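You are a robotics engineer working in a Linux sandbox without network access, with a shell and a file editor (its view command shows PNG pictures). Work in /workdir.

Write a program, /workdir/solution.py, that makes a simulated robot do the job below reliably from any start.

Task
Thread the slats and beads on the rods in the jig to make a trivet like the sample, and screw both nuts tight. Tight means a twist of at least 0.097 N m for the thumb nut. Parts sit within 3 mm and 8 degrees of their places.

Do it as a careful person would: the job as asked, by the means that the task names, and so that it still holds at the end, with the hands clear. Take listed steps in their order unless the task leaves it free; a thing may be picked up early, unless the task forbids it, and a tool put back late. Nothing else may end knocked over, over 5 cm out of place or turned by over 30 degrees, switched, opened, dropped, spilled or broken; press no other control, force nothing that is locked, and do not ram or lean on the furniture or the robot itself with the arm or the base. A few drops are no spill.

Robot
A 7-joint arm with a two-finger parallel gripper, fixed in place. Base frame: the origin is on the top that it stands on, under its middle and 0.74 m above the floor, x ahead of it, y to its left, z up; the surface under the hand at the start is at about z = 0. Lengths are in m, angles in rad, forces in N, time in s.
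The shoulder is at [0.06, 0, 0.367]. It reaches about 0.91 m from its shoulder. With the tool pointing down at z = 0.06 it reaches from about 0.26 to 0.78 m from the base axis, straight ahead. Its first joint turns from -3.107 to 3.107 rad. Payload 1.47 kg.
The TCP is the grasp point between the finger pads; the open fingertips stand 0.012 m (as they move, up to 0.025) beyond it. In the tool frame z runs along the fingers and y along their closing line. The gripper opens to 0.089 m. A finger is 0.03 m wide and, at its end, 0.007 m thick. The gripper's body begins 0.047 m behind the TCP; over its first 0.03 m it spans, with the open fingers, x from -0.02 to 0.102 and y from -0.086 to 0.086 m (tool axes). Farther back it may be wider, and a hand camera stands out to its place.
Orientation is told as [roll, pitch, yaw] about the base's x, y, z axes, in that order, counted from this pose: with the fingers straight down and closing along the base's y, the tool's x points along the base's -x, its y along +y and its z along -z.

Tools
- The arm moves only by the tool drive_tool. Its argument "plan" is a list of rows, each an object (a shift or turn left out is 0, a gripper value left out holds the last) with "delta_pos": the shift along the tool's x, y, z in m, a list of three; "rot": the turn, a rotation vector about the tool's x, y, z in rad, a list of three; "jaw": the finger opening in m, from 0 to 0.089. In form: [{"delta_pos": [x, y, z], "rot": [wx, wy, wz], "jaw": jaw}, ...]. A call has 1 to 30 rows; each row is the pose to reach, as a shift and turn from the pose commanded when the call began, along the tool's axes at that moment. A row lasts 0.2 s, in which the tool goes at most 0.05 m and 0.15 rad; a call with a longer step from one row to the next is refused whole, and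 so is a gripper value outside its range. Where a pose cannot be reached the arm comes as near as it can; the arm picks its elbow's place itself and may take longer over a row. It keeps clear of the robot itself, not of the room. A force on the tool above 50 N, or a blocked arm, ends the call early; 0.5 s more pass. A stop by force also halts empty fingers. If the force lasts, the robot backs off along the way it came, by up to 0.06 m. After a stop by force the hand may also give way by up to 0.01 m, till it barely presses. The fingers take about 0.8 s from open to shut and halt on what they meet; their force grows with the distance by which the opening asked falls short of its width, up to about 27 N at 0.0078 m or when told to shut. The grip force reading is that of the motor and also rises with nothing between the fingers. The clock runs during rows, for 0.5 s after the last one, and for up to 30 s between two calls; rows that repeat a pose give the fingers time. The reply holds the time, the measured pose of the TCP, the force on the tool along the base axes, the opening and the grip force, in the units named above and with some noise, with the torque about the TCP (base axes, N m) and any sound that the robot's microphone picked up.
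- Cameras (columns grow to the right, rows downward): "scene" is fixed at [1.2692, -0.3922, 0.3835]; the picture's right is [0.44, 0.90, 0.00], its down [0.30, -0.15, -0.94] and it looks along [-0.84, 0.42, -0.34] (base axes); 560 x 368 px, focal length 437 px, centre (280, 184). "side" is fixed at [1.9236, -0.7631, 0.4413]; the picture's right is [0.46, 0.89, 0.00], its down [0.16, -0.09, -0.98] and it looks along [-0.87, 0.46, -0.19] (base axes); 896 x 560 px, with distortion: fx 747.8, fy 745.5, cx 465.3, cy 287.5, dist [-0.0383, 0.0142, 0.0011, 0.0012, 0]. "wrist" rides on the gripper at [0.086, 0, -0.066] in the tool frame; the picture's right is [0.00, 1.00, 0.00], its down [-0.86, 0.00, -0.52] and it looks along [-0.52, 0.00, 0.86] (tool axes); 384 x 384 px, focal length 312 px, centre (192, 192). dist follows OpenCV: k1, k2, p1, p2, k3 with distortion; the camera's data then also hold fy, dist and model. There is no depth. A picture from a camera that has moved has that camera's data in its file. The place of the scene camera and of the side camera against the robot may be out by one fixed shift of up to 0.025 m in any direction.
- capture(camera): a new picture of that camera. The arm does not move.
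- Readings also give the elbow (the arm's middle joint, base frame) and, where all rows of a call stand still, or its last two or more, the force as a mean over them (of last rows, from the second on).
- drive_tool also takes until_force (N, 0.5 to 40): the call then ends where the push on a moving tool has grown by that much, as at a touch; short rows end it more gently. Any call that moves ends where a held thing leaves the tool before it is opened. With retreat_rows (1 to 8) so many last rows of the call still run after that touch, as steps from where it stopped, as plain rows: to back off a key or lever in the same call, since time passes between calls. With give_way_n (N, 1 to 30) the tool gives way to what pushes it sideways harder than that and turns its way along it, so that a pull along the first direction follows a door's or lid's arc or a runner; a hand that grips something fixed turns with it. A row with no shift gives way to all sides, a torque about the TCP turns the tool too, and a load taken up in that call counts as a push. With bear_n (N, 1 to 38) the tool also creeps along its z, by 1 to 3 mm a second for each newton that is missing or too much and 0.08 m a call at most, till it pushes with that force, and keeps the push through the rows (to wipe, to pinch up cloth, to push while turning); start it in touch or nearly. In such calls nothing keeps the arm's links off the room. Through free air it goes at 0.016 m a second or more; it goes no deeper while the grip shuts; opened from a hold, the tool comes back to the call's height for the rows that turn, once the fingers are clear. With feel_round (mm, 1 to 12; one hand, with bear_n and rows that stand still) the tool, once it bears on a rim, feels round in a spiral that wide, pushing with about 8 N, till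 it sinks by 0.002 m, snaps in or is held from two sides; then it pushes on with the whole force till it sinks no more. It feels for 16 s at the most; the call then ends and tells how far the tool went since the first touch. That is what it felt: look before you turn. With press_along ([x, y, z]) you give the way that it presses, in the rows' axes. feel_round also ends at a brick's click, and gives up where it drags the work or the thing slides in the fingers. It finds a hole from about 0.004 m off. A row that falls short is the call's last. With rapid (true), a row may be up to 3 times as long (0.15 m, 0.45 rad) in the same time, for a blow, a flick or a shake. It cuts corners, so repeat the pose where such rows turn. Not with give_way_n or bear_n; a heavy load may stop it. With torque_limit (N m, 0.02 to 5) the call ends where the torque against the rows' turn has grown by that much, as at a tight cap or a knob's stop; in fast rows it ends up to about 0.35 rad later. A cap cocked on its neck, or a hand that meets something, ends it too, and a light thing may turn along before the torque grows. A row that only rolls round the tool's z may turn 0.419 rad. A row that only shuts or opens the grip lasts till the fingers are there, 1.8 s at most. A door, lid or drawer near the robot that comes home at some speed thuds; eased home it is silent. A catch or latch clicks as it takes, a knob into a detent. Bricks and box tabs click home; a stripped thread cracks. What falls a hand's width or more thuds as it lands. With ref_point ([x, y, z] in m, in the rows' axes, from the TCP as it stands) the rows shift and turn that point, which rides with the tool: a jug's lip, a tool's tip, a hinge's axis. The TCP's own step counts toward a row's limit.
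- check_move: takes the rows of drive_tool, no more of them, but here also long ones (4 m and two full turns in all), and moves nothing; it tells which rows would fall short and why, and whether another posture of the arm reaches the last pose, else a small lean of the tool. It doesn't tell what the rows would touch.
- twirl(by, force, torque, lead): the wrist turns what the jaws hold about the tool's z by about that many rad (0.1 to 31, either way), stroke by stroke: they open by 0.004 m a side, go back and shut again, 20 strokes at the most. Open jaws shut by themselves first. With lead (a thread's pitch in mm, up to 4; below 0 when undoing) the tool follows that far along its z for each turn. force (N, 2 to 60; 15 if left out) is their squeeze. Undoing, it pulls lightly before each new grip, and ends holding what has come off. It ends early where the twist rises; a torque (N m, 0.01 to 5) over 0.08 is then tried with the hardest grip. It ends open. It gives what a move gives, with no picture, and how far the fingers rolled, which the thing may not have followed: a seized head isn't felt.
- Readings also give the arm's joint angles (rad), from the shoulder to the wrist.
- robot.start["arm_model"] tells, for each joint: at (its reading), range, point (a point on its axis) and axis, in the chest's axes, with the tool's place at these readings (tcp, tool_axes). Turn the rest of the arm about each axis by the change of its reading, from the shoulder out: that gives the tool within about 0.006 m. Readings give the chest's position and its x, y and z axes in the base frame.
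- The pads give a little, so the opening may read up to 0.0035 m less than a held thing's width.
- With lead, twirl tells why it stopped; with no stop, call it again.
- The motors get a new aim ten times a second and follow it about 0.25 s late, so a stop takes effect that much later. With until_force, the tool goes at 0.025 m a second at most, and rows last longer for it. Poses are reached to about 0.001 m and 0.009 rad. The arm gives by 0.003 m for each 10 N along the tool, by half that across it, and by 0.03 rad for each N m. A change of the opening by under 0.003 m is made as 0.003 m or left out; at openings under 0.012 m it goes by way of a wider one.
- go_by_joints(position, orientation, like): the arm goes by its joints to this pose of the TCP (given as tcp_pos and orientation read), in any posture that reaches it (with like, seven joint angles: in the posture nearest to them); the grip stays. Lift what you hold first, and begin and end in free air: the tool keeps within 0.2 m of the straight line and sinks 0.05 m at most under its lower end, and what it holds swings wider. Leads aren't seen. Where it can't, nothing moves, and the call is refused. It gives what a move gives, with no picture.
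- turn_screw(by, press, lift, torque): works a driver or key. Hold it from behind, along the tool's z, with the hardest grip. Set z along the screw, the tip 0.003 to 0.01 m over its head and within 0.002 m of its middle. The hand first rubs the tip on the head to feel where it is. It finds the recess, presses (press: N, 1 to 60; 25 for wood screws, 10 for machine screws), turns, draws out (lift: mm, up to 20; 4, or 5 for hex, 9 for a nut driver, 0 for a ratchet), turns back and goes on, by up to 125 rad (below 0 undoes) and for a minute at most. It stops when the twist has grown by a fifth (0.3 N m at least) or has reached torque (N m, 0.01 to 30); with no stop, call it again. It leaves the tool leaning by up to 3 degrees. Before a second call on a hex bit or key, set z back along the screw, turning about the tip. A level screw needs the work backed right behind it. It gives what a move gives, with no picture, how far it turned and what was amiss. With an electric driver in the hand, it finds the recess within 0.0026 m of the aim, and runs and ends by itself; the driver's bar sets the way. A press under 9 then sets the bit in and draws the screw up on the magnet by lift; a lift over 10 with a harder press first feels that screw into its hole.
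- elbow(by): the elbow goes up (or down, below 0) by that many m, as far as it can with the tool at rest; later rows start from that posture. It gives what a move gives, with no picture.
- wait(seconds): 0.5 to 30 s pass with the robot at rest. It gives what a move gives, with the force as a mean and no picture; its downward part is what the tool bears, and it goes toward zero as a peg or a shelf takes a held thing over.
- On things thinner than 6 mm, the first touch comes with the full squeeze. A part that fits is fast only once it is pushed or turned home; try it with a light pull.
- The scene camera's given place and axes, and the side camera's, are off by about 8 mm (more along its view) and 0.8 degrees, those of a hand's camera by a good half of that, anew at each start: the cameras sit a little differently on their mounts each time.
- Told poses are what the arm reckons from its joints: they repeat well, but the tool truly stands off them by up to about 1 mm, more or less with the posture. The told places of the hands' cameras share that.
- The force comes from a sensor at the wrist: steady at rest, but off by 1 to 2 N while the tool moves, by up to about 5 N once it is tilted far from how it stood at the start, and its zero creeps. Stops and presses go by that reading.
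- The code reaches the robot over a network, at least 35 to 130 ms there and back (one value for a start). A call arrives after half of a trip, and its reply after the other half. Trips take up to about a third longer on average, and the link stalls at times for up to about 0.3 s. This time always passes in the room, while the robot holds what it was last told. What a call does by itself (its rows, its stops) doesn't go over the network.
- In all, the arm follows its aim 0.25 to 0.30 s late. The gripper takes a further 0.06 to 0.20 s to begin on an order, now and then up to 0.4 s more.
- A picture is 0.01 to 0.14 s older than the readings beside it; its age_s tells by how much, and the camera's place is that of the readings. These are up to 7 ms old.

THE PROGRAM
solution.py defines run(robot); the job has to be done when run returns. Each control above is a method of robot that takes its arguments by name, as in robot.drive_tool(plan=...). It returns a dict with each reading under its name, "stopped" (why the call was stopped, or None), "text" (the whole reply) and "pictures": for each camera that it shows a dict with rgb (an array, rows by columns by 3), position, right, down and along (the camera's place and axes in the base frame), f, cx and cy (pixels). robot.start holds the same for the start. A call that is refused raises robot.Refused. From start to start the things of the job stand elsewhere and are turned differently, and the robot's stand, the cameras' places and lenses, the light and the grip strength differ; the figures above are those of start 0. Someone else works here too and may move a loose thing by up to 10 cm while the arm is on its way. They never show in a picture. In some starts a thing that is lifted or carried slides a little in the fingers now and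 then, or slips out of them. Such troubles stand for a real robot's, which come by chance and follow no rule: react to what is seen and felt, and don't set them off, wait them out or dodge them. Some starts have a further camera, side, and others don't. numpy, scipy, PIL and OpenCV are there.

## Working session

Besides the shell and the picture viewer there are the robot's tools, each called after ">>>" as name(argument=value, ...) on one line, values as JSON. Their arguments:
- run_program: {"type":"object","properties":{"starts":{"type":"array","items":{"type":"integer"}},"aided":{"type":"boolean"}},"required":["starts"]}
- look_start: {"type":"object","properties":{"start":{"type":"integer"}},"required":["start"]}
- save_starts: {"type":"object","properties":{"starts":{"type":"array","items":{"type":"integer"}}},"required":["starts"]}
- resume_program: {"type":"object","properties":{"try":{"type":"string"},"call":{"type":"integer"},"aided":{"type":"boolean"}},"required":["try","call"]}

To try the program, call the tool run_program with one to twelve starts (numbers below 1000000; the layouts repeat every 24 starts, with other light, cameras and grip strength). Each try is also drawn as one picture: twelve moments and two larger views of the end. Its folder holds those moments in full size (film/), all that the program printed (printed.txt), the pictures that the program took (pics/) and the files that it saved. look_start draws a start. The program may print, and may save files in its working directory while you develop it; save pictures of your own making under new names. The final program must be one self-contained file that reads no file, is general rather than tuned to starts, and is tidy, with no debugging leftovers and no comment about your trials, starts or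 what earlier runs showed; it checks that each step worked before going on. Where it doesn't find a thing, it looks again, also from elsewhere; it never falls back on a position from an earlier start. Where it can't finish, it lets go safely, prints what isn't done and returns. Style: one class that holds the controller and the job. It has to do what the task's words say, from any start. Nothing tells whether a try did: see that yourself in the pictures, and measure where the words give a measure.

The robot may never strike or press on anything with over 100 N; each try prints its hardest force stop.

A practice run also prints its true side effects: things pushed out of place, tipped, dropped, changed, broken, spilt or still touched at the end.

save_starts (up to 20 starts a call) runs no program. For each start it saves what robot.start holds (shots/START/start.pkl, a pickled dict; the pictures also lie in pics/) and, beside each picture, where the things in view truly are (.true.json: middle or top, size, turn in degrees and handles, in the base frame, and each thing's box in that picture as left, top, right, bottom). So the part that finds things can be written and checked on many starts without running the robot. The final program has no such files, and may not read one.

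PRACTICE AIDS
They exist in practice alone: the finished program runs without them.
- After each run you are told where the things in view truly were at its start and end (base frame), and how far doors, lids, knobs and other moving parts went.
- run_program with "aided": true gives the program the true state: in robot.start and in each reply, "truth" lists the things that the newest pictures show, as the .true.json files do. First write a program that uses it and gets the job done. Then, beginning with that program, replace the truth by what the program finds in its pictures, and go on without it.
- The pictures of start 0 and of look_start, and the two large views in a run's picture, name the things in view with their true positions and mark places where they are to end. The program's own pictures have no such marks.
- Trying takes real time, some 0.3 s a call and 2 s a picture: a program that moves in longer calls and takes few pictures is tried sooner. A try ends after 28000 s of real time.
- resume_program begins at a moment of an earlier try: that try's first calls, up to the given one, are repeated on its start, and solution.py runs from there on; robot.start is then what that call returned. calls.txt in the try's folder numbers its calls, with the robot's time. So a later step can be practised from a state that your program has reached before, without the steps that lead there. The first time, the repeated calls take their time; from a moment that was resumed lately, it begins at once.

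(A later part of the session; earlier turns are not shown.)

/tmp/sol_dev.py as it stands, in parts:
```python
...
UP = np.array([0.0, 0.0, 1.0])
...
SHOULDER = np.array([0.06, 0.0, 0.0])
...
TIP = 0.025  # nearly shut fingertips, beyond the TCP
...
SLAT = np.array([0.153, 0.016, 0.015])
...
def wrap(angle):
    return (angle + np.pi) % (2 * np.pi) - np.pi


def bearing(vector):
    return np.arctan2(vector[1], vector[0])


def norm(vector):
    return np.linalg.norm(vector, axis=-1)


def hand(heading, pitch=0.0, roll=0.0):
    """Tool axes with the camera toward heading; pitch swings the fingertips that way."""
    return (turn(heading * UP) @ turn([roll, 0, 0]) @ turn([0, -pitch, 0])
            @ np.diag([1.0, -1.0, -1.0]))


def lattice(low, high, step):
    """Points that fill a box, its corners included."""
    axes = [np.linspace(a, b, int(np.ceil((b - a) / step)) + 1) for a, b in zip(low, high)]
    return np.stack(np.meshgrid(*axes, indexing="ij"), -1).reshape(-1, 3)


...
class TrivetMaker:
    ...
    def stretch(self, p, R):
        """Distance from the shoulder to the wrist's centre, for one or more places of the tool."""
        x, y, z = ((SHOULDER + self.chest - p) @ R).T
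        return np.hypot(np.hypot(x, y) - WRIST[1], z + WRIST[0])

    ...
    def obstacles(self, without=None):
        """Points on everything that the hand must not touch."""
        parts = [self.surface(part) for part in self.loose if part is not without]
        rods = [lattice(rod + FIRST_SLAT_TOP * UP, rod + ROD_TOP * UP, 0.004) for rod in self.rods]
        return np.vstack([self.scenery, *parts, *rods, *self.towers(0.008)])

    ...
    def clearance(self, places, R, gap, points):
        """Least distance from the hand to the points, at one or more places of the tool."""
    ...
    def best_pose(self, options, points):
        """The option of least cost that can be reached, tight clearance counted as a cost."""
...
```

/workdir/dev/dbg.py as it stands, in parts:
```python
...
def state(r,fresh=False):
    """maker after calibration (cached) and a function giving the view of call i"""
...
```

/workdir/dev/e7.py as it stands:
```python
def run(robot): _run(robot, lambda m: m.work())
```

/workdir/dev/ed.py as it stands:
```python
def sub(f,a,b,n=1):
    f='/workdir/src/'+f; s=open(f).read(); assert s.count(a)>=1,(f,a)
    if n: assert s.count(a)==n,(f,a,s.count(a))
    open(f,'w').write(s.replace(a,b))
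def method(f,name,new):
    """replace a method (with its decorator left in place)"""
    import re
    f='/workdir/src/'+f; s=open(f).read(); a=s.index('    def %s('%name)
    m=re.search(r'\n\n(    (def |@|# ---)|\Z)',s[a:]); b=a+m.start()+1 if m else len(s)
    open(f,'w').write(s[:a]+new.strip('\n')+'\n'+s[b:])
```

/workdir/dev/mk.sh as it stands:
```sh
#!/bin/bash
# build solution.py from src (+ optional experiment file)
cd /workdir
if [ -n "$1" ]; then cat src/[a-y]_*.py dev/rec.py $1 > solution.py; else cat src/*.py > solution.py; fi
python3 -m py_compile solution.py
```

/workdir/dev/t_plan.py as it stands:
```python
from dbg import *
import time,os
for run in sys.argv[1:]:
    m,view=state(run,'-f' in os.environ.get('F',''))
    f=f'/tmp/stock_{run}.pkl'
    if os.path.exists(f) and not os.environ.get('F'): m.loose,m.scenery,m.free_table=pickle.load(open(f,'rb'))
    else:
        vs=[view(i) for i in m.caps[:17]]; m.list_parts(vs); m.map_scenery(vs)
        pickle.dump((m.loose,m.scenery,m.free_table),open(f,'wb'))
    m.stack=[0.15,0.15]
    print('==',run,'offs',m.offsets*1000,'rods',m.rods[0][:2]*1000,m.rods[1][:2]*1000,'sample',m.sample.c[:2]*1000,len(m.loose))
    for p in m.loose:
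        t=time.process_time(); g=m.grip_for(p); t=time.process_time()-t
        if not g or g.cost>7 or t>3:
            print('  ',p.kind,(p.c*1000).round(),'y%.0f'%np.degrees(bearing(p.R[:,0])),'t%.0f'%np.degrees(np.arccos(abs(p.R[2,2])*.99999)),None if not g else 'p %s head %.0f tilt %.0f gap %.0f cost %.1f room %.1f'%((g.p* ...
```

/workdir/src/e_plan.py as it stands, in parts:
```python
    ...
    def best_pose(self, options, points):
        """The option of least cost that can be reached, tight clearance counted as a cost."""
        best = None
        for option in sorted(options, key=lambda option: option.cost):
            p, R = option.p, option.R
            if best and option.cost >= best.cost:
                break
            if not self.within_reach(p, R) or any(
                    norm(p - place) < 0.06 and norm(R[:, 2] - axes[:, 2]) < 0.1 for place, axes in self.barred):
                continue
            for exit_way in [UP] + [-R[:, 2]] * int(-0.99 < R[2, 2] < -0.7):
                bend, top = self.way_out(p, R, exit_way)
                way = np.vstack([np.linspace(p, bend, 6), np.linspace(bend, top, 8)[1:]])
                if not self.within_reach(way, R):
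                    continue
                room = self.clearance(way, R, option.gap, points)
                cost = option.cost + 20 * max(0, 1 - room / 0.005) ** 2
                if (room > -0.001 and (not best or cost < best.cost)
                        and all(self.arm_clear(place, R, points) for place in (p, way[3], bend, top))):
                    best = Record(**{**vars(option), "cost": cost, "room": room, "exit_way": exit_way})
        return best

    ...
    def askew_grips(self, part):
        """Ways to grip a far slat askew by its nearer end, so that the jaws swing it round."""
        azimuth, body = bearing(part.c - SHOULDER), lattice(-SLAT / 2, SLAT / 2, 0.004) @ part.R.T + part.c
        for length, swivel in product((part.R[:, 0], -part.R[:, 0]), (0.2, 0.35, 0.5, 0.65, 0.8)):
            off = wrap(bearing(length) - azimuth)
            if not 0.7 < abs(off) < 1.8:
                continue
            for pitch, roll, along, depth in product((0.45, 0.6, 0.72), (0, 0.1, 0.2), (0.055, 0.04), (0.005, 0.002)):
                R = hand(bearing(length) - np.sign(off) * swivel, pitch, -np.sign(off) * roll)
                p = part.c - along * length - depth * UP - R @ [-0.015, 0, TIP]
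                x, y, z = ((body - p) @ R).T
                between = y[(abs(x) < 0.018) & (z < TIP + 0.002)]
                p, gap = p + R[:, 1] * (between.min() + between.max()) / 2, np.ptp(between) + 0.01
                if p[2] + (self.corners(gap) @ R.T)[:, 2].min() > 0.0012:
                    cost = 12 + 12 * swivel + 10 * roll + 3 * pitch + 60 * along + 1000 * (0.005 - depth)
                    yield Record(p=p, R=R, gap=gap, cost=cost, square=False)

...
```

View /workdir/view/dbg.png

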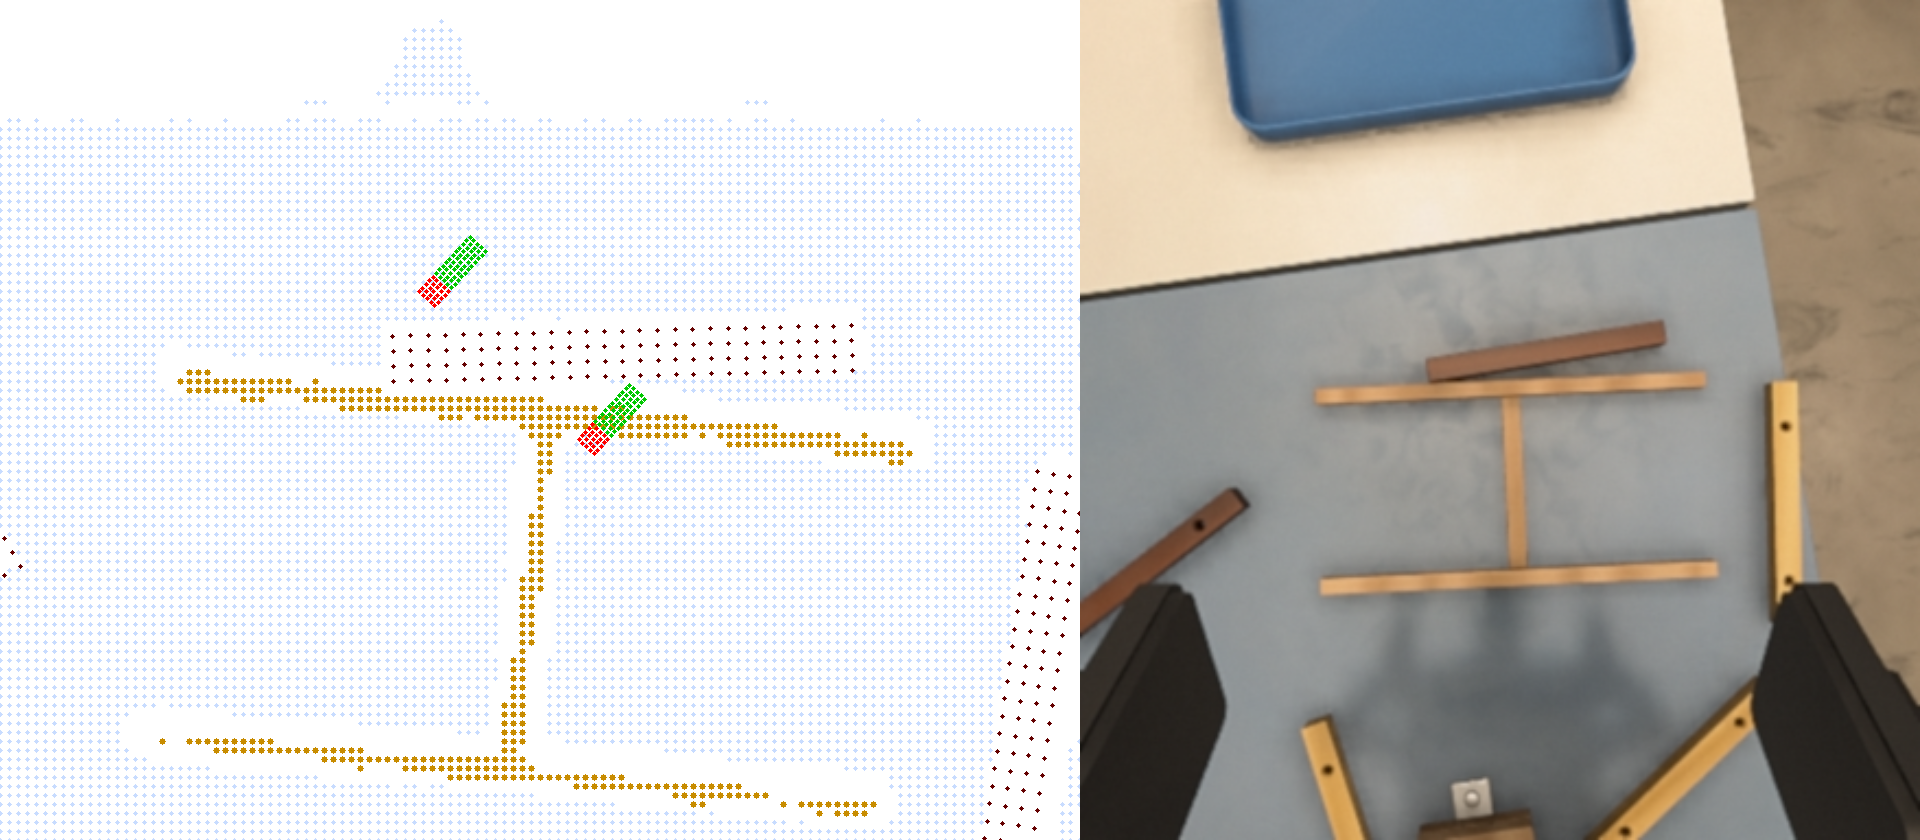

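```bash
cd /workdir/dev; cat > t_far11.py <<'E'
from dbg import *
run='018_start10'; c=(.862,-.158)
m,view=state(run); m.loose,m.scenery,m.free_table=pickle.load(open(f'/tmp/stock_{run}.pkl','rb')); m.stack=[.15,.15]
part=min(m.loose,key=lambda p:norm(p.c[:2]-c)); pts=m.obstacles(part)
azimuth, body = bearing(part.c - SHOULDER), lattice(-SLAT / 2, SLAT / 2, 0.004) @ part.R.T + part.c
for length, swivel in product((part.R[:, 0], -part.R[:, 0]), (0.1,0.2, 0.35, 0.5, 0.65, 0.8)):
    off = wrap(bearing(length) - azimuth)
    if not 0.7 < abs(off) < 1.8: continue
    for pitch, roll, along, depth in product((0.3,0.45, 0.6, 0.72), (0, 0.1, 0.2), (0.065,0.055,), (-0.003,)):
        R = hand(bearing(length) - np.sign(off) * swivel, pitch, -np.sign(off) * roll)
        p = part.c - along * length - depth * UP - R @ [-0.015, 0, TIP]
        x, y, z = ((body - p) @ R).T
        between = y[(abs(x) < 0.018) & (z < TIP + 0.002)]
        p, gap = p + R[:, 1] * (between.min() + between.max()) / 2, np.ptp(between) + 0.01
        o=m.best_pose([Record(p=p,R=R,gap=gap,cost=0)],pts[pts[:,2]>0.013])
        if o: print('off %.2f sw %.2f pitch %.2f roll %.1f along %.0f gap %.0f'%(off,swivel,pitch,roll,along*1000,gap*1000),'room %.1f'%(1000*m.clearance(p,R,gap,pts)),'stretch %.0f'%(1000*m.stretch(p,R)))
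E
python3 t_far11.py
```

```text
off -1.35 sw 0.50 pitch 0.45 roll 0.2 along 65 gap 39 room -2.0 stretch 647
off -1.35 sw 0.50 pitch 0.45 roll 0.2 along 55 gap 39 room -1.5 stretch 647
off -1.35 sw 0.50 pitch 0.60 roll 0.2 along 65 gap 36 room -2.1 stretch 639
off -1.35 sw 0.50 pitch 0.60 roll 0.2 along 55 gap 38 room -2.5 stretch 640
off -1.35 sw 0.50 pitch 0.72 roll 0.2 along 65 gap 34 room -3.3 stretch 635
off -1.35 sw 0.50 pitch 0.72 roll 0.2 along 55 gap 36 room -2.9 stretch 635
off -1.35 sw 0.65 pitch 0.45 roll 0.2 along 65 gap 50 room -1.1 stretch 639
off -1.35 sw 0.65 pitch 0.45 roll 0.2 along 55 gap 50 room -2.6 stretch 641
off -1.35 sw 0.65 pitch 0.60 roll 0.1 along 65 gap 41 room -1.8 stretch 642
off -1.35 sw 0.65 pitch 0.60 roll 0.1 along 55 gap 41 room -1.6 stretch 642
off -1.35 sw 0.65 pitch 0.60 roll 0.2 along 65 gap 43 room -2.7 stretch 629
off -1.35 sw 0.65 pitch 0.60 roll 0.2 along 55 gap 43 room -2.1 stretch 630
off -1.35 sw 0.65 pitch 0.72 roll 0.0 along 65 gap 39 room -0.0 stretch 647
off -1.35 sw 0.65 pitch 0.72 roll 0.1 along 65 gap 38 room -1.5 stretch 635
off -1.35 sw 0.65 pitch 0.72 roll 0.1 along 55 gap 41 room -2.0 stretch 635
off -1.35 sw 0.65 pitch 0.72 roll 0.2 along 65 gap 40 room -3.3 stretch 623
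off -1.35 sw 0.65 pitch 0.72 roll 0.2 along 55 gap 40 room -2.7 stretch 623
off -1.35 sw 0.80 pitch 0.45 roll 0.1 along 65 gap 54 room 0.3 stretch 647
off -1.35 sw 0.80 pitch 0.45 roll 0.2 along 65 gap 62 room -3.3 stretch 635
off -1.35 sw 0.80 pitch 0.45 roll 0.2 along 55 gap 64 room -0.2 stretch 636
off -1.35 sw 0.80 pitch 0.60 roll 0.0 along 65 gap 43 room 0.1 stretch 644
off -1.35 sw 0.80 pitch 0.60 roll 0.0 along 55 gap 49 room 0.8 stretch 645
off -1.35 sw 0.80 pitch 0.60 roll 0.1 along 65 gap 48 room -0.2 stretch 632
off -1.35 sw 0.80 pitch 0.60 roll 0.1 along 55 gap 48 room -1.6 stretch 633
off -1.35 sw 0.80 pitch 0.60 roll 0.2 along 65 gap 53 room -1.9 stretch 621
off -1.35 sw 0.80 pitch 0.60 roll 0.2 along 55 gap 53 room -2.8 stretch 623
off -1.35 sw 0.80 pitch 0.72 roll 0.0 along 65 gap 43 room -0.1 stretch 632
off -1.35 sw 0.80 pitch 0.72 roll 0.0 along 55 gap 46 room 0.4 stretch 635
off -1.35 sw 0.80 pitch 0.72 roll 0.1 along 65 gap 46 room -1.0 stretch 622
off -1.35 sw 0.80 pitch 0.72 roll 0.1 along 55 gap 46 room -1.6 stretch 624
off -1.35 sw 0.80 pitch 0.72 roll 0.2 along 65 gap 48 room -1.9 stretch 614
off -1.35 sw 0.80 pitch 0.72 roll 0.2 along 55 gap 48 room -3.4 stretch 615
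```

```bash
cd /workdir/dev; python3 - <<'E'
from ed import *
sub('e_plan.py','''            for pitch, roll, along, depth in product((0.45, 0.6, 0.72), (0, 0.1, 0.2), (0.055, 0.04), (0.005, 0.002)):
''','''            for pitch, roll, along, depth in product((0.45, 0.6, 0.72), (0, 0.1, 0.2), (0.055, 0.04),
                                                     (0.005, 0.002, -0.001, -0.0035)):
''')
sub('e_plan.py','''                room = self.clearance(way, R, option.gap, points)
''','''                room = min(self.clearance(way, R, option.gap, points),
                           self.clearance(p, R, min(option.gap, 0.03), points))
''')
E
cd ..; dev/mk.sh dev/e7.py; cd dev;  python3 t_plan.py 018_start10 018_start0 018_start2 018_start17
```

```text
== 018_start10 offs [ 0.3  -0.76 -0.18 -0.11 -0.02 -0.24] rods [431.7  -71.88] [527.69 -71.54] sample [322.96 209.23] 17
   dark [ 862. -158.    7.] y91 t90 p [ 860. -117.   40.] head -43 tilt 34 gap 46 cost 48.3 room 0.8 1.2s
   bead [168.  15.   7.] y120 t90 p [172.  14.  30.] head -22 tilt 30 gap 28 cost 33.2 room 3.3 1.3s
== 018_start0 offs [ 0.46 -0.4   0.01 -0.15 -0.05 -0.19] rods [531.72  77.95] [627.79  77.47] sample [495.5  394.71] 17
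   dark [861. 114.  14.] y112 t12 p [858.  95.  34.] head -68 tilt 26 gap 33 cost 9.3 room 5.9 0.3s
   pale [892. -54.  16.] y73 t13 p [ 869. -100.   44.] head 43 tilt 36 gap 55 cost 26.9 room 5.8 0.2s
== 018_start2 offs [ 0.56  0.64  0.03 -0.    0.11 -0.  ] rods [532.12 -71.41] [628.27 -72.42] sample [447.89 182.75] 17
   pale [855. -43.  12.] y19 t5 p [801. -63.  40.] head 17 tilt 18 gap 30 cost 10.2 room 4.1 1.7s
   dark [856. 105.   8.] y93 t0 p [850.  67.  37.] head 72 tilt 36 gap 39 cost 30.4 room 4.5 0.9s
== 018_start17 offs [ 0.08 -0.69 -0.01 -0.08  0.02 -0.05] rods [532.21  78.2 ] [628.29  78.16] sample [355.51 323.66] 17
   pale [888. -23.  16.] y79 t21 p [877. -22.  35.] head 79 tilt 30 gap 32 cost 7.1 room 5.0 0.3s
   dark [826. 247.   7.] y165 t0 p [821. 248.  32.] head -15 tilt 34 gap 30 cost 7.3 room 20.0 0.1s
```

>>> run_program(starts=[24,26,34,17,21,23,42,30,32,40,43,46], aided=true)

```text
start 24: the program ran to its end; ended at 1479 s after 951 calls; force stops 0; side effects: none; picture: runs/019_start24/film.png
truly, at the start (base frame, m): black bead middle [0.251, 0.092, 0.006], turned 66.0 degrees; black bead middle [0.456, 0.018, 0.006], turned 8.0 degrees; pale slat middle [0.704, -0.054, 0.008], turned 92.0 degrees; black bead middle [0.41, 0.212, 0.006], turned -3.0 degrees; black bead middle [0.482, 0.194, 0.006], turned -43.0 degrees; dark slat middle [0.794, -0.06, 0.014], turned 118.0 degrees; black bead middle [0.604, 0.22, 0.006], turned -6.0 degrees; black bead middle [0.52, 0.158, 0.006], turned 45.0 degrees; pale slat middle [0.892, -0.053, 0.017], turned -107.0 degrees; black bead middle [0.399, -0.101, 0.006], turned -10.0 degrees; black bead middle [0.578, -0.063, 0.006], turned -160.0 degrees; dark slat middle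 [0.86, 0.115, 0.015], turned -68.0 degrees; black bead middle [0.656, -0.008, 0.006], turned 95.0 degrees; black bead middle [0.53, -0.012, 0.006], turned 117.0 degrees; pale slat middle [0.744, 0.219, 0.008], turned 18.0 degrees; thumb nut middle [0.64, 0.239, 0.009], turned -168.0 degrees
truly, at the end (base frame, m): black bead middle [0.628, 0.077, 0.143], turned 62.0 degrees; black bead middle [0.532, 0.078, 0.033], turned 20.0 degrees; pale slat middle [0.58, 0.078, 0.047], turned 180.0 degrees; black bead middle [0.628, 0.078, 0.116], turned -31.0 degrees; black bead middle [0.532, 0.078, 0.088], turned -68.0 degrees; dark slat middle [0.58, 0.077, 0.075], turned 180.0 degrees; black bead middle [0.532, 0.078, 0.116], turned -22.0 degrees; black bead middle [0.627, 0.077, 0.033], turned -6.0 degrees; pale slat middle [0.58, 0.077, 0.157], turned 180.0 degrees; black bead middle [0.532, 0.078, 0.143], turned 10.0 degrees; black bead middle [0.627, 0.078, 0.088], turned -167.0 degrees; dark slat middle [0.58, 0.078, 0.13], turned 0.0 degrees; black bead middle [0.532, 0.078, 0.061], turned 124.0 degrees; black bead middle [0.627, 0.078, 0.061], turned 102.0 degrees; pale slat middle [0.58, 0.078, 0.102], turned 0.0 degrees; thumb nut middle [0.628, 0.078, 0.173], turned 71.0 degrees
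The trivet is built and both nuts are tight.

start 26: the program ran to its end; ended at 524 s after 398 calls; force stops 0; side effects: tv slat3 is still touched; picture: runs/019_start26/film.png
truly, at the start (base frame, m): black bead middle [0.359, -0.273, 0.006], turned 168.0 degrees; black bead middle [0.213, -0.074, 0.006], turned -117.0 degrees; pale slat middle [0.653, -0.258, 0.008], turned -160.0 degrees; black bead middle [0.557, 0.013, 0.006], turned -4.0 degrees; black bead middle [0.221, -0.138, 0.006], turned -31.0 degrees; dark slat middle [0.713, 0.095, 0.008], turned -23.0 degrees; black bead middle [0.745, -0.1, 0.006], turned 0.0 degrees; black bead middle [0.504, -0.278, 0.006], turned -34.0 degrees; pale slat middle [0.855, -0.044, 0.016], turned 19.0 degrees; black bead middle [0.459, -0.183, 0.006], turned 86.0 degrees; black bead middle [0.426, 0.03, 0.006], turned 150.0 degrees; dark slat middle [0.855, 0.104, 0.008], turned -87.0 degrees; black bead middle [0.501, -0.172, 0.006], turned 84.0 degrees; black bead middle [0.39, -0.121, 0.018], turned 102.0 degrees; pale slat middle [0.662, 0.001, 0.008], turned 162.0 degrees; thumb nut middle [0.415, 0.067, 0.009], turned 122.0 degrees
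truly, at the end (base frame, m): black bead middle [0.628, -0.072, 0.116], turned -157.0 degrees; black bead middle [0.213, -0.074, 0.006], turned -117.0 degrees; pale slat middle [0.58, -0.072, 0.102], turned 180.0 degrees; black bead middle [0.628, -0.073, 0.088], turned 21.0 degrees; black bead middle [0.221, -0.138, 0.006], turned -31.0 degrees; dark slat middle [0.58, -0.072, 0.074], turned -1.0 degrees; black bead middle [0.532, -0.072, 0.033], turned 50.0 degrees; black bead middle [0.532, -0.072, 0.116], turned -2.0 degrees; pale slat middle [0.855, -0.044, 0.016], turned 19.0 degrees; black bead middle [0.532, -0.072, 0.061], turned 133.0 degrees; black bead middle [0.532, -0.071, 0.088], turned 174.0 degrees; dark slat middle [0.882, 0.095, 0.008], turned -134.0 degrees; black bead middle [0.628, -0.073, 0.033], turned 93.0 degrees; black bead middle [0.628, -0.072, 0.061], turned 92.0 degrees; pale slat middle [0.58, -0.072, 0.047], turned 180.0 degrees; thumb nut middle [0.415, 0.067, 0.009], turned 122.0 degrees
solution.py:1119: RuntimeWarning: invalid value encountered in scalar divide
  return hand(0, np.arctan(part.R[2, 0] / part.R[0, 0])), False
solution.py:1023: RuntimeWarning: invalid value encountered in cast
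  margin = room[tuple((np.round((p + body)[:, :2] / 0.004).astype(int) + 300).T)].min()
EXC IndexError: index -9223372036854775508 is out of bounds for axis 0 with size 600

start 34: the program ran to its end; ended at 1478 s after 983 calls; force stops 0; side effects: none; picture: runs/019_start34/film.png
truly, at the start (base frame, m): black bead middle [0.386, -0.154, 0.006], turned 178.0 degrees; black bead middle [0.456, -0.156, 0.006], turned 85.0 degrees; pale slat middle [0.746, -0.294, 0.008], turned 172.0 degrees; black bead middle [0.403, 0.064, 0.006], turned -1.0 degrees; black bead middle [0.168, 0.015, 0.006], turned 6.0 degrees; dark slat middle [0.863, -0.158, 0.008], turned -89.0 degrees; black bead middle [0.399, -0.246, 0.006], turned 16.0 degrees; black bead middle [0.496, -0.2, 0.006], turned 64.0 degrees; pale slat middle [0.579, 0.002, 0.008], turned 11.0 degrees; black bead middle [0.357, -0.014, 0.006], turned 136.0 degrees; black bead middle [0.366, -0.204, 0.006], turned 39.0 degrees; dark slat middle [0.761, 0.113, 0.008], turned 120.0 degrees; black bead middle [0.482, 0.1, 0.006], turned 43.0 degrees; black bead middle [0.423, 0.013, 0.006], turned 66.0 degrees; pale slat middle [0.591, -0.202, 0.008], turned -56.0 degrees; thumb nut middle [0.226, -0.288, 0.009], turned -118.0 degrees
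truly, at the end (base frame, m): black bead middle [0.528, -0.072, 0.033], turned -158.0 degrees; black bead middle [0.432, -0.072, 0.061], turned 104.0 degrees; pale slat middle [0.48, -0.073, 0.157], turned 180.0 degrees; black bead middle [0.528, -0.073, 0.088], turned -16.0 degrees; black bead middle [0.528, -0.073, 0.143], turned 22.0 degrees; dark slat middle [0.481, -0.072, 0.13], turned 0.0 degrees; black bead middle [0.433, -0.072, 0.143], turned 55.0 degrees; black bead middle [0.433, -0.072, 0.088], turned 84.0 degrees; pale slat middle [0.48, -0.072, 0.047], turned 0.0 degrees; black bead middle [0.432, -0.072, 0.033], turned 159.0 degrees; black bead middle [0.433, -0.072, 0.116], turned 65.0 degrees; dark slat middle [0.48, -0.072, 0.075], turned 180.0 degrees; black bead middle [0.528, -0.072, 0.116], turned 22.0 degrees; black bead middle [0.528, -0.072, 0.061], turned 81.0 degrees; pale slat middle [0.48, -0.072, 0.102], turned 0.0 degrees; thumb nut middle [0.528, -0.072, 0.173], turned -136.0 degrees
The trivet is built and both nuts are tight.

start 17: the program ran to its end; ended at 1326 s after 851 calls; force stops 0; side effects: none; picture: runs/019_start17/film.png
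truly, at the start (base frame, m): black bead middle [0.462, 0.002, 0.006], turned -22.0 degrees; black bead middle [0.396, 0.222, 0.006], turned -96.0 degrees; pale slat middle [0.888, -0.023, 0.015], turned 79.0 degrees; black bead middle [0.505, -0.026, 0.006], turned -12.0 degrees; black bead middle [0.692, -0.058, 0.006], turned -145.0 degrees; dark slat middle [0.709, 0.059, 0.009], turned -89.0 degrees; black bead middle [0.517, 0.142, 0.006], turned -79.0 degrees; black bead middle [0.519, 0.236, 0.006], turned -94.0 degrees; pale slat middle [0.756, -0.118, 0.008], turned 1.0 degrees; black bead middle [0.506, 0.01, 0.006], turned 46.0 degrees; black bead middle [0.531, 0.272, 0.006], turned 11.0 degrees; dark slat middle [0.826, 0.247, 0.008], turned -15.0 degrees; black bead middle [0.62, 0.155, 0.006], turned -34.0 degrees; black bead middle [0.496, -0.13, 0.006], turned 112.0 degrees; pale slat middle [0.749, 0.012, 0.008], turned -92.0 degrees; thumb nut middle [0.244, 0.053, 0.009], turned 178.0 degrees
truly, at the end (base frame, m): black bead middle [0.628, 0.078, 0.061], turned -23.0 degrees; black bead middle [0.628, 0.077, 0.116], turned -148.0 degrees; pale slat middle [0.58, 0.078, 0.157], turned -1.0 degrees; black bead middle [0.532, 0.078, 0.088], turned -26.0 degrees; black bead middle [0.628, 0.078, 0.088], turned -148.0 degrees; dark slat middle [0.58, 0.078, 0.075], turned 180.0 degrees; black bead middle [0.532, 0.078, 0.033], turned 179.0 degrees; black bead middle [0.532, 0.078, 0.116], turned -97.0 degrees; pale slat middle [0.58, 0.078, 0.102], turned 0.0 degrees; black bead middle [0.628, 0.077, 0.033], turned 45.0 degrees; black bead middle [0.532, 0.078, 0.143], turned -23.0 degrees; dark slat middle [0.581, 0.078, 0.13], turned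 0.0 degrees; black bead middle [0.532, 0.078, 0.061], turned -60.0 degrees; black bead middle [0.628, 0.078, 0.143], turned 124.0 degrees; pale slat middle [0.58, 0.078, 0.047], turned 180.0 degrees; thumb nut middle [0.628, 0.078, 0.173], turned 109.0 degrees
The trivet is built and both nuts are tight.

start 21: the program ran to its end; ended at 1330 s after 835 calls; force stops 0; side effects: none; picture: runs/019_start21/film.png
truly, at the start (base frame, m): black bead middle [0.287, -0.296, 0.006], turned 146.0 degrees; black bead middle [0.11, -0.501, 0.006], turned -49.0 degrees; pale slat middle [0.213, -0.52, 0.008], turned 85.0 degrees; black bead middle [0.187, -0.42, 0.006], turned -72.0 degrees; black bead middle [0.283, -0.244, 0.006], turned -98.0 degrees; dark slat middle [0.357, -0.51, 0.008], turned -144.0 degrees; black bead middle [0.346, -0.33, 0.006], turned -26.0 degrees; black bead middle [0.15, -0.058, 0.006], turned 5.0 degrees; pale slat middle [0.428, -0.274, 0.008], turned 21.0 degrees; black bead middle [0.127, -0.324, 0.018], turned -97.0 degrees; black bead middle [0.201, -0.087, 0.006], turned -125.0 degrees; dark slat middle [0.36, -0.673, 0.013], turned 152.0 degrees; black bead middle [0.058, -0.303, 0.018], turned 116.0 degrees; black bead middle [0.358, -0.236, 0.006], turned 95.0 degrees; pale slat middle [0.51, -0.427, 0.008], turned -45.0 degrees; thumb nut middle [0.148, -0.47, 0.009], turned -152.0 degrees
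truly, at the end (base frame, m): black bead middle [0.254, -0.356, 0.033], turned 51.0 degrees; black bead middle [0.322, -0.424, 0.116], turned -14.0 degrees; pale slat middle [0.288, -0.39, 0.047], turned 135.0 degrees; black bead middle [0.254, -0.356, 0.061], turned -39.0 degrees; black bead middle [0.322, -0.424, 0.061], turned -109.0 degrees; dark slat middle [0.289, -0.391, 0.075], turned -45.0 degrees; black bead middle [0.322, -0.424, 0.033], turned 78.0 degrees; black bead middle [0.322, -0.424, 0.143], turned -33.0 degrees; pale slat middle [0.288, -0.391, 0.157], turned -45.0 degrees; black bead middle [0.255, -0.356, 0.088], turned -63.0 degrees; black bead middle [0.255, -0.356, 0.143], turned -140.0 degrees; dark slat middle [0.289, -0.391, 0.13], turned 135.0 degrees; black bead middle [0.255, -0.356, 0.116], turned 158.0 degrees; black bead middle [0.322, -0.424, 0.088], turned 81.0 degrees; pale slat middle [0.288, -0.391, 0.102], turned -45.0 degrees; thumb nut middle [0.322, -0.424, 0.173], turned 151.0 degrees
The trivet is built and both nuts are tight.

start 23: the program ran to its end; ended at 1871 s after 1244 calls; force stops 0; side effects: none; picture: runs/019_start23/film.png
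truly, at the start (base frame, m): black bead middle [0.515, -0.157, 0.006], turned 100.0 degrees; black bead middle [0.282, -0.178, 0.006], turned -89.0 degrees; pale slat middle [0.795, -0.109, 0.015], turned -54.0 degrees; black bead middle [0.53, -0.091, 0.006], turned -161.0 degrees; black bead middle [0.573, 0.13, 0.006], turned -78.0 degrees; dark slat middle [0.677, -0.082, 0.008], turned 65.0 degrees; black bead middle [0.242, 0.205, 0.006], turned 87.0 degrees; black bead middle [0.188, 0.133, 0.006], turned 1.0 degrees; pale slat middle [0.868, 0.007, 0.017], turned 173.0 degrees; black bead middle [0.478, 0.183, 0.006], turned -139.0 degrees; black bead middle [0.407, 0.216, 0.006], turned -59.0 degrees; dark slat middle [0.585, 0.271, 0.008], turned 162.0 degrees; black bead middle [0.518, 0.124, 0.006], turned -165.0 degrees; pale slat middle [0.765, 0.149, 0.008], turned -159.0 degrees; thumb nut middle [0.515, 0.201, 0.009], turned 98.0 degrees; thumb nut middle [0.42, -0.119, 0.009], turned -163.0 degrees
truly, at the end (base frame, m): black bead middle [0.483, 0.028, 0.088], turned 114.0 degrees; black bead middle [0.483, 0.028, 0.116], turned -50.0 degrees; pale slat middle [0.531, 0.027, 0.102], turned 0.0 degrees; black bead middle [0.483, 0.028, 0.061], turned -153.0 degrees; black bead middle [0.579, 0.027, 0.033], turned -110.0 degrees; dark slat middle [0.531, 0.028, 0.075], turned 0.0 degrees; black bead middle [0.578, 0.028, 0.116], turned 68.0 degrees; black bead middle [0.482, 0.028, 0.143], turned 45.0 degrees; pale slat middle [0.53, 0.027, 0.157], turned 180.0 degrees; black bead middle [0.579, 0.028, 0.061], turned 174.0 degrees; black bead middle [0.578, 0.027, 0.088], turned -68.0 degrees; dark slat middle [0.531, 0.027, 0.13], turned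 180.0 degrees; black bead middle [0.482, 0.028, 0.033], turned 180.0 degrees; black bead middle [0.578, 0.027, 0.143], turned 23.0 degrees; pale slat middle [0.531, 0.028, 0.047], turned 180.0 degrees; thumb nut middle [0.578, 0.028, 0.173], turned -28.0 degrees
The trivet is built and both nuts are tight.

start 42: the program ran to its end; ended at 1467 s after 934 calls; force stops 0; side effects: none; picture: runs/019_start42/film.png
truly, at the start (base frame, m): black bead middle [0.201, -0.146, 0.018], turned 106.0 degrees; black bead middle [0.299, -0.259, 0.006], turned 81.0 degrees; pale slat middle [0.724, -0.2, 0.018], turned 56.0 degrees; black bead middle [0.277, 0.055, 0.006], turned 121.0 degrees; black bead middle [0.375, -0.059, 0.006], turned -84.0 degrees; dark slat middle [0.783, -0.048, 0.015], turned -139.0 degrees; black bead middle [0.412, 0.062, 0.006], turned 140.0 degrees; black bead middle [0.412, -0.183, 0.006], turned -121.0 degrees; pale slat middle [0.531, -0.18, 0.008], turned -2.0 degrees; black bead middle [0.339, 0.047, 0.006], turned 57.0 degrees; black bead middle [0.442, -0.134, 0.006], turned -77.0 degrees; dark slat middle [0.8, 0.122, 0.008], turned -152.0 degrees; black bead middle [0.197, -0.192, 0.018], turned -2.0 degrees; black bead middle [0.506, 0.095, 0.006], turned 28.0 degrees; pale slat middle [0.582, 0.108, 0.008], turned 121.0 degrees; thumb nut middle [0.192, -0.077, 0.021], turned 9.0 degrees
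truly, at the end (base frame, m): black bead middle [0.482, -0.072, 0.143], turned 156.0 degrees; black bead middle [0.577, -0.073, 0.116], turned 114.0 degrees; pale slat middle [0.53, -0.072, 0.102], turned 0.0 degrees; black bead middle [0.482, -0.072, 0.116], turned 96.0 degrees; black bead middle [0.577, -0.072, 0.033], turned -68.0 degrees; dark slat middle [0.529, -0.072, 0.075], turned 180.0 degrees; black bead middle [0.577, -0.072, 0.061], turned -151.0 degrees; black bead middle [0.482, -0.072, 0.061], turned -102.0 degrees; pale slat middle [0.529, -0.072, 0.047], turned 0.0 degrees; black bead middle [0.481, -0.072, 0.088], turned 50.0 degrees; black bead middle [0.481, -0.072, 0.033], turned 7.0 degrees; dark slat middle [0.53, -0.073, 0.13], turned 180.0 degrees; black bead middle [0.577, -0.073, 0.143], turned 61.0 degrees; black bead middle [0.578, -0.072, 0.088], turned 30.0 degrees; pale slat middle [0.529, -0.073, 0.157], turned 180.0 degrees; thumb nut middle [0.482, -0.072, 0.173], turned -56.0 degrees
The trivet is built and both nuts are tight.

start 30: the program ran to its end; ended at 1478 s after 951 calls; force stops 0; side effects: none; picture: runs/019_start30/film.png
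truly, at the start (base frame, m): black bead middle [0.219, -0.505, 0.006], turned 84.0 degrees; black bead middle [0.22, -0.188, 0.006], turned 113.0 degrees; pale slat middle [0.472, -0.316, 0.008], turned -36.0 degrees; black bead middle [0.183, -0.09, 0.006], turned 93.0 degrees; black bead middle [0.325, -0.27, 0.006], turned 170.0 degrees; dark slat middle [0.404, -0.748, 0.008], turned 101.0 degrees; black bead middle [0.264, -0.223, 0.006], turned 104.0 degrees; black bead middle [0.073, -0.406, 0.006], turned 36.0 degrees; pale slat middle [0.282, -0.611, 0.008], turned 51.0 degrees; black bead middle [0.141, -0.418, 0.006], turned -178.0 degrees; black bead middle [0.259, -0.575, 0.006], turned 99.0 degrees; dark slat middle [0.533, -0.62, 0.016], turned -2.0 degrees; black bead middle [0.162, -0.458, 0.006], turned 82.0 degrees; black bead middle [0.135, -0.487, 0.006], turned 132.0 degrees; pale slat middle [0.621, -0.452, 0.008], turned -143.0 degrees; thumb nut middle [0.402, -0.333, 0.009], turned -60.0 degrees
truly, at the end (base frame, m): black bead middle [0.322, -0.424, 0.061], turned 111.0 degrees; black bead middle [0.255, -0.357, 0.143], turned 109.0 degrees; pale slat middle [0.288, -0.39, 0.047], turned -45.0 degrees; black bead middle [0.322, -0.425, 0.143], turned 67.0 degrees; black bead middle [0.255, -0.357, 0.033], turned 144.0 degrees; dark slat middle [0.289, -0.391, 0.13], turned 135.0 degrees; black bead middle [0.322, -0.424, 0.033], turned 101.0 degrees; black bead middle [0.255, -0.357, 0.116], turned 76.0 degrees; pale slat middle [0.288, -0.391, 0.157], turned 135.0 degrees; black bead middle [0.255, -0.356, 0.061], turned 179.0 degrees; black bead middle [0.322, -0.425, 0.088], turned 110.0 degrees; dark slat middle [0.288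, -0.39, 0.075], turned -45.0 degrees; black bead middle [0.255, -0.356, 0.088], turned 105.0 degrees; black bead middle [0.322, -0.424, 0.116], turned 163.0 degrees; pale slat middle [0.288, -0.39, 0.102], turned 135.0 degrees; thumb nut middle [0.322, -0.425, 0.173], turned -126.0 degrees
The trivet is built and both nuts are tight.

start 32: the program ran to its end; ended at 1347 s after 872 calls; force stops 0; side effects: none; picture: runs/019_start32/film.png
truly, at the start (base frame, m): black bead middle [0.128, -0.412, 0.006], turned 45.0 degrees; black bead middle [0.479, -0.309, 0.006], turned 23.0 degrees; pale slat middle [0.477, -0.648, 0.018], turned 157.0 degrees; black bead middle [0.367, -0.272, 0.006], turned -130.0 degrees; black bead middle [0.092, -0.278, 0.018], turned 73.0 degrees; dark slat middle [0.331, -0.552, 0.008], turned -104.0 degrees; black bead middle [0.308, -0.442, 0.006], turned 27.0 degrees; black bead middle [0.058, -0.234, 0.018], turned -3.0 degrees; pale slat middle [0.567, -0.279, 0.008], turned 105.0 degrees; black bead middle [0.088, -0.184, 0.018], turned 129.0 degrees; black bead middle [0.288, -0.469, 0.006], turned -114.0 degrees; dark slat middle [0.477, -0.458, 0.008], turned 44.0 degrees; black bead middle [0.243, -0.3, 0.006], turned -103.0 degrees; black bead middle [0.412, -0.229, 0.006], turned -161.0 degrees; pale slat middle [0.645, -0.546, 0.017], turned -157.0 degrees; thumb nut middle [0.51, -0.354, 0.009], turned 80.0 degrees
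truly, at the end (base frame, m): black bead middle [0.326, -0.357, 0.116], turned 77.0 degrees; black bead middle [0.325, -0.356, 0.088], turned 5.0 degrees; pale slat middle [0.359, -0.39, 0.047], turned 135.0 degrees; black bead middle [0.326, -0.356, 0.061], turned -133.0 degrees; black bead middle [0.393, -0.424, 0.116], turned 112.0 degrees; dark slat middle [0.359, -0.391, 0.13], turned -45.0 degrees; black bead middle [0.394, -0.425, 0.033], turned 79.0 degrees; black bead middle [0.326, -0.357, 0.143], turned 34.0 degrees; pale slat middle [0.359, -0.391, 0.102], turned 135.0 degrees; black bead middle [0.393, -0.425, 0.143], turned 158.0 degrees; black bead middle [0.393, -0.424, 0.061], turned -102.0 degrees; dark slat middle [0.36, -0.39, 0.075], turned 135.0 degrees; black bead middle [0.326, -0.356, 0.033], turned -97.0 degrees; black bead middle [0.393, -0.424, 0.088], turned -162.0 degrees; pale slat middle [0.359, -0.391, 0.157], turned 135.0 degrees; thumb nut middle [0.325, -0.356, 0.173], turned -27.0 degrees
The trivet is built and both nuts are tight.

start 40: the program ran to its end; ended at 1455 s after 1017 calls; force stops 0; side effects: none; picture: runs/019_start40/film.png
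truly, at the start (base frame, m): black bead middle [0.207, 0.102, 0.006], turned 138.0 degrees; black bead middle [0.643, 0.358, 0.006], turned -169.0 degrees; pale slat middle [0.376, 0.732, 0.008], turned 34.0 degrees; black bead middle [0.249, 0.372, 0.006], turned 13.0 degrees; black bead middle [0.261, 0.429, 0.006], turned 22.0 degrees; dark slat middle [0.696, 0.455, 0.008], turned -56.0 degrees; black bead middle [0.389, 0.085, 0.006], turned 163.0 degrees; black bead middle [0.198, 0.202, 0.018], turned 99.0 degrees; pale slat middle [0.551, 0.408, 0.008], turned 38.0 degrees; black bead middle [0.203, 0.392, 0.006], turned -155.0 degrees; black bead middle [0.37, 0.264, 0.006], turned 178.0 degrees; dark slat middle [0.457, 0.649, 0.008], turned -95.0 degrees; black bead middle [0.597, 0.321, 0.006], turned -78.0 degrees; black bead middle [0.146, 0.245, 0.006], turned -121.0 degrees; pale slat middle [0.31, 0.573, 0.008], turned -8.0 degrees; thumb nut middle [0.461, 0.248, 0.009], turned -92.0 degrees
truly, at the end (base frame, m): black bead middle [0.459, 0.428, 0.143], turned 23.0 degrees; black bead middle [0.459, 0.428, 0.088], turned -163.0 degrees; pale slat middle [0.348, 0.772, 0.008], turned 45.0 degrees; black bead middle [0.46, 0.428, 0.033], turned -20.0 degrees; black bead middle [0.391, 0.36, 0.061], turned 6.0 degrees; dark slat middle [0.425, 0.394, 0.129], turned -135.0 degrees; black bead middle [0.391, 0.36, 0.143], turned 22.0 degrees; black bead middle [0.391, 0.36, 0.115], turned 111.0 degrees; pale slat middle [0.426, 0.394, 0.047], turned 45.0 degrees; black bead middle [0.391, 0.36, 0.088], turned -180.0 degrees; black bead middle [0.392, 0.361, 0.033], turned -157.0 degrees; dark slat middle [0.425, 0.394, 0.074], turned -135.0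 degrees; black bead middle [0.459, 0.428, 0.061], turned -46.0 degrees; black bead middle [0.459, 0.428, 0.115], turned -85.0 degrees; pale slat middle [0.425, 0.394, 0.102], turned 45.0 degrees; thumb nut middle [0.461, 0.248, 0.009], turned -92.0 degrees
Not finished: too many steps have gone wrong. Still to be fitted: 2 x nut, 1 x pale.

start 43: the program ran to its end; ended at 1547 s after 992 calls; force stops 0; side effects: none; picture: runs/019_start43/film.png
truly, at the start (base frame, m): black bead middle [0.324, 0.287, 0.006], turned 131.0 degrees; black bead middle [0.403, 0.122, 0.006], turned 154.0 degrees; pale slat middle [0.705, 0.438, 0.014], turned 15.0 degrees; black bead middle [0.519, 0.307, 0.006], turned -174.0 degrees; black bead middle [0.419, 0.255, 0.006], turned -136.0 degrees; dark slat middle [0.592, 0.358, 0.008], turned -18.0 degrees; black bead middle [0.318, 0.054, 0.006], turned 109.0 degrees; black bead middle [0.334, 0.516, 0.006], turned -145.0 degrees; pale slat middle [0.357, 0.599, 0.008], turned 163.0 degrees; black bead middle [0.452, 0.298, 0.006], turned 71.0 degrees; black bead middle [0.304, 0.446, 0.006], turned 118.0 degrees; dark slat middle [0.527, 0.536, 0.015], turned -160.0 degrees; black bead middle [0.297, 0.364, 0.006], turned 73.0 degrees; black bead middle [0.199, 0.391, 0.006], turned -132.0 degrees; pale slat middle [0.474, 0.684, 0.008], turned 0.0 degrees; thumb nut middle [0.461, 0.242, 0.009], turned 128.0 degrees
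truly, at the end (base frame, m): black bead middle [0.392, 0.36, 0.033], turned 161.0 degrees; black bead middle [0.391, 0.361, 0.143], turned 179.0 degrees; pale slat middle [0.425, 0.394, 0.047], turned 45.0 degrees; black bead middle [0.459, 0.428, 0.088], turned -152.0 degrees; black bead middle [0.459, 0.428, 0.061], turned -108.0 degrees; dark slat middle [0.426, 0.395, 0.13], turned 45.0 degrees; black bead middle [0.459, 0.428, 0.143], turned 145.0 degrees; black bead middle [0.391, 0.361, 0.116], turned -158.0 degrees; pale slat middle [0.426, 0.394, 0.157], turned -136.0 degrees; black bead middle [0.391, 0.361, 0.061], turned 56.0 degrees; black bead middle [0.391, 0.361, 0.088], turned 118.0 degrees; dark slat middle [0.425, 0.394, 0.075], turned -135.0 degrees; black bead middle [0.459, 0.429, 0.033], turned 56.0 degrees; black bead middle [0.459, 0.428, 0.116], turned -158.0 degrees; pale slat middle [0.425, 0.395, 0.102], turned 45.0 degrees; thumb nut middle [0.391, 0.361, 0.173], turned 82.0 degrees
The trivet is built and both nuts are tight.

start 46: the program ran to its end; ended at 2166 s after 1426 calls; force stops 0; side effects: none; picture: runs/019_start46/film.png
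truly, at the start (base frame, m): black bead middle [0.528, 0.102, 0.006], turned -161.0 degrees; black bead middle [0.331, 0.023, 0.018], turned 119.0 degrees; pale slat middle [0.661, 0.128, 0.008], turned 14.0 degrees; black bead middle [0.344, 0.133, 0.006], turned -76.0 degrees; black bead middle [0.573, -0.078, 0.006], turned -45.0 degrees; dark slat middle [0.885, -0.106, 0.016], turned 137.0 degrees; black bead middle [0.389, 0.178, 0.006], turned -41.0 degrees; black bead middle [0.517, -0.046, 0.006], turned 36.0 degrees; pale slat middle [0.532, -0.144, 0.008], turned 160.0 degrees; black bead middle [0.338, -0.155, 0.006], turned 75.0 degrees; black bead middle [0.231, 0.025, 0.006], turned 145.0 degrees; dark slat middle [0.724, -0.104, 0.008], turned 79.0 degrees; black bead middle [0.232, -0.147, 0.006], turned -35.0 degrees; black bead middle [0.436, 0.122, 0.006], turned 17.0 degrees; pale slat middle [0.795, 0.255, 0.008], turned 103.0 degrees; thumb nut middle [0.249, -0.048, 0.009], turned 23.0 degrees
truly, at the end (base frame, m): black bead middle [0.627, 0.028, 0.033], turned -145.0 degrees; black bead middle [0.532, 0.028, 0.088], turned 108.0 degrees; pale slat middle [0.58, 0.029, 0.047], turned 0.0 degrees; black bead middle [0.533, 0.028, 0.116], turned -112.0 degrees; black bead middle [0.532, 0.029, 0.061], turned -9.0 degrees; dark slat middle [0.58, 0.027, 0.13], turned 180.0 degrees; black bead middle [0.628, 0.028, 0.088], turned -59.0 degrees; black bead middle [0.532, 0.028, 0.033], turned 10.0 degrees; pale slat middle [0.58, 0.028, 0.102], turned 180.0 degrees; black bead middle [0.628, 0.028, 0.116], turned 112.0 degrees; black bead middle [0.533, 0.028, 0.143], turned 158.0 degrees; dark slat middle [0.58, 0.028, 0.075], turned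 0.0 degrees; black bead middle [0.628, 0.027, 0.143], turned 8.0 degrees; black bead middle [0.627, 0.028, 0.061], turned -13.0 degrees; pale slat middle [0.58, 0.027, 0.157], turned 0.0 degrees; thumb nut middle [0.532, 0.028, 0.173], turned -45.0 degrees
Not finished: too many steps have gone wrong. Still to be fitted: 1 x nut.
```

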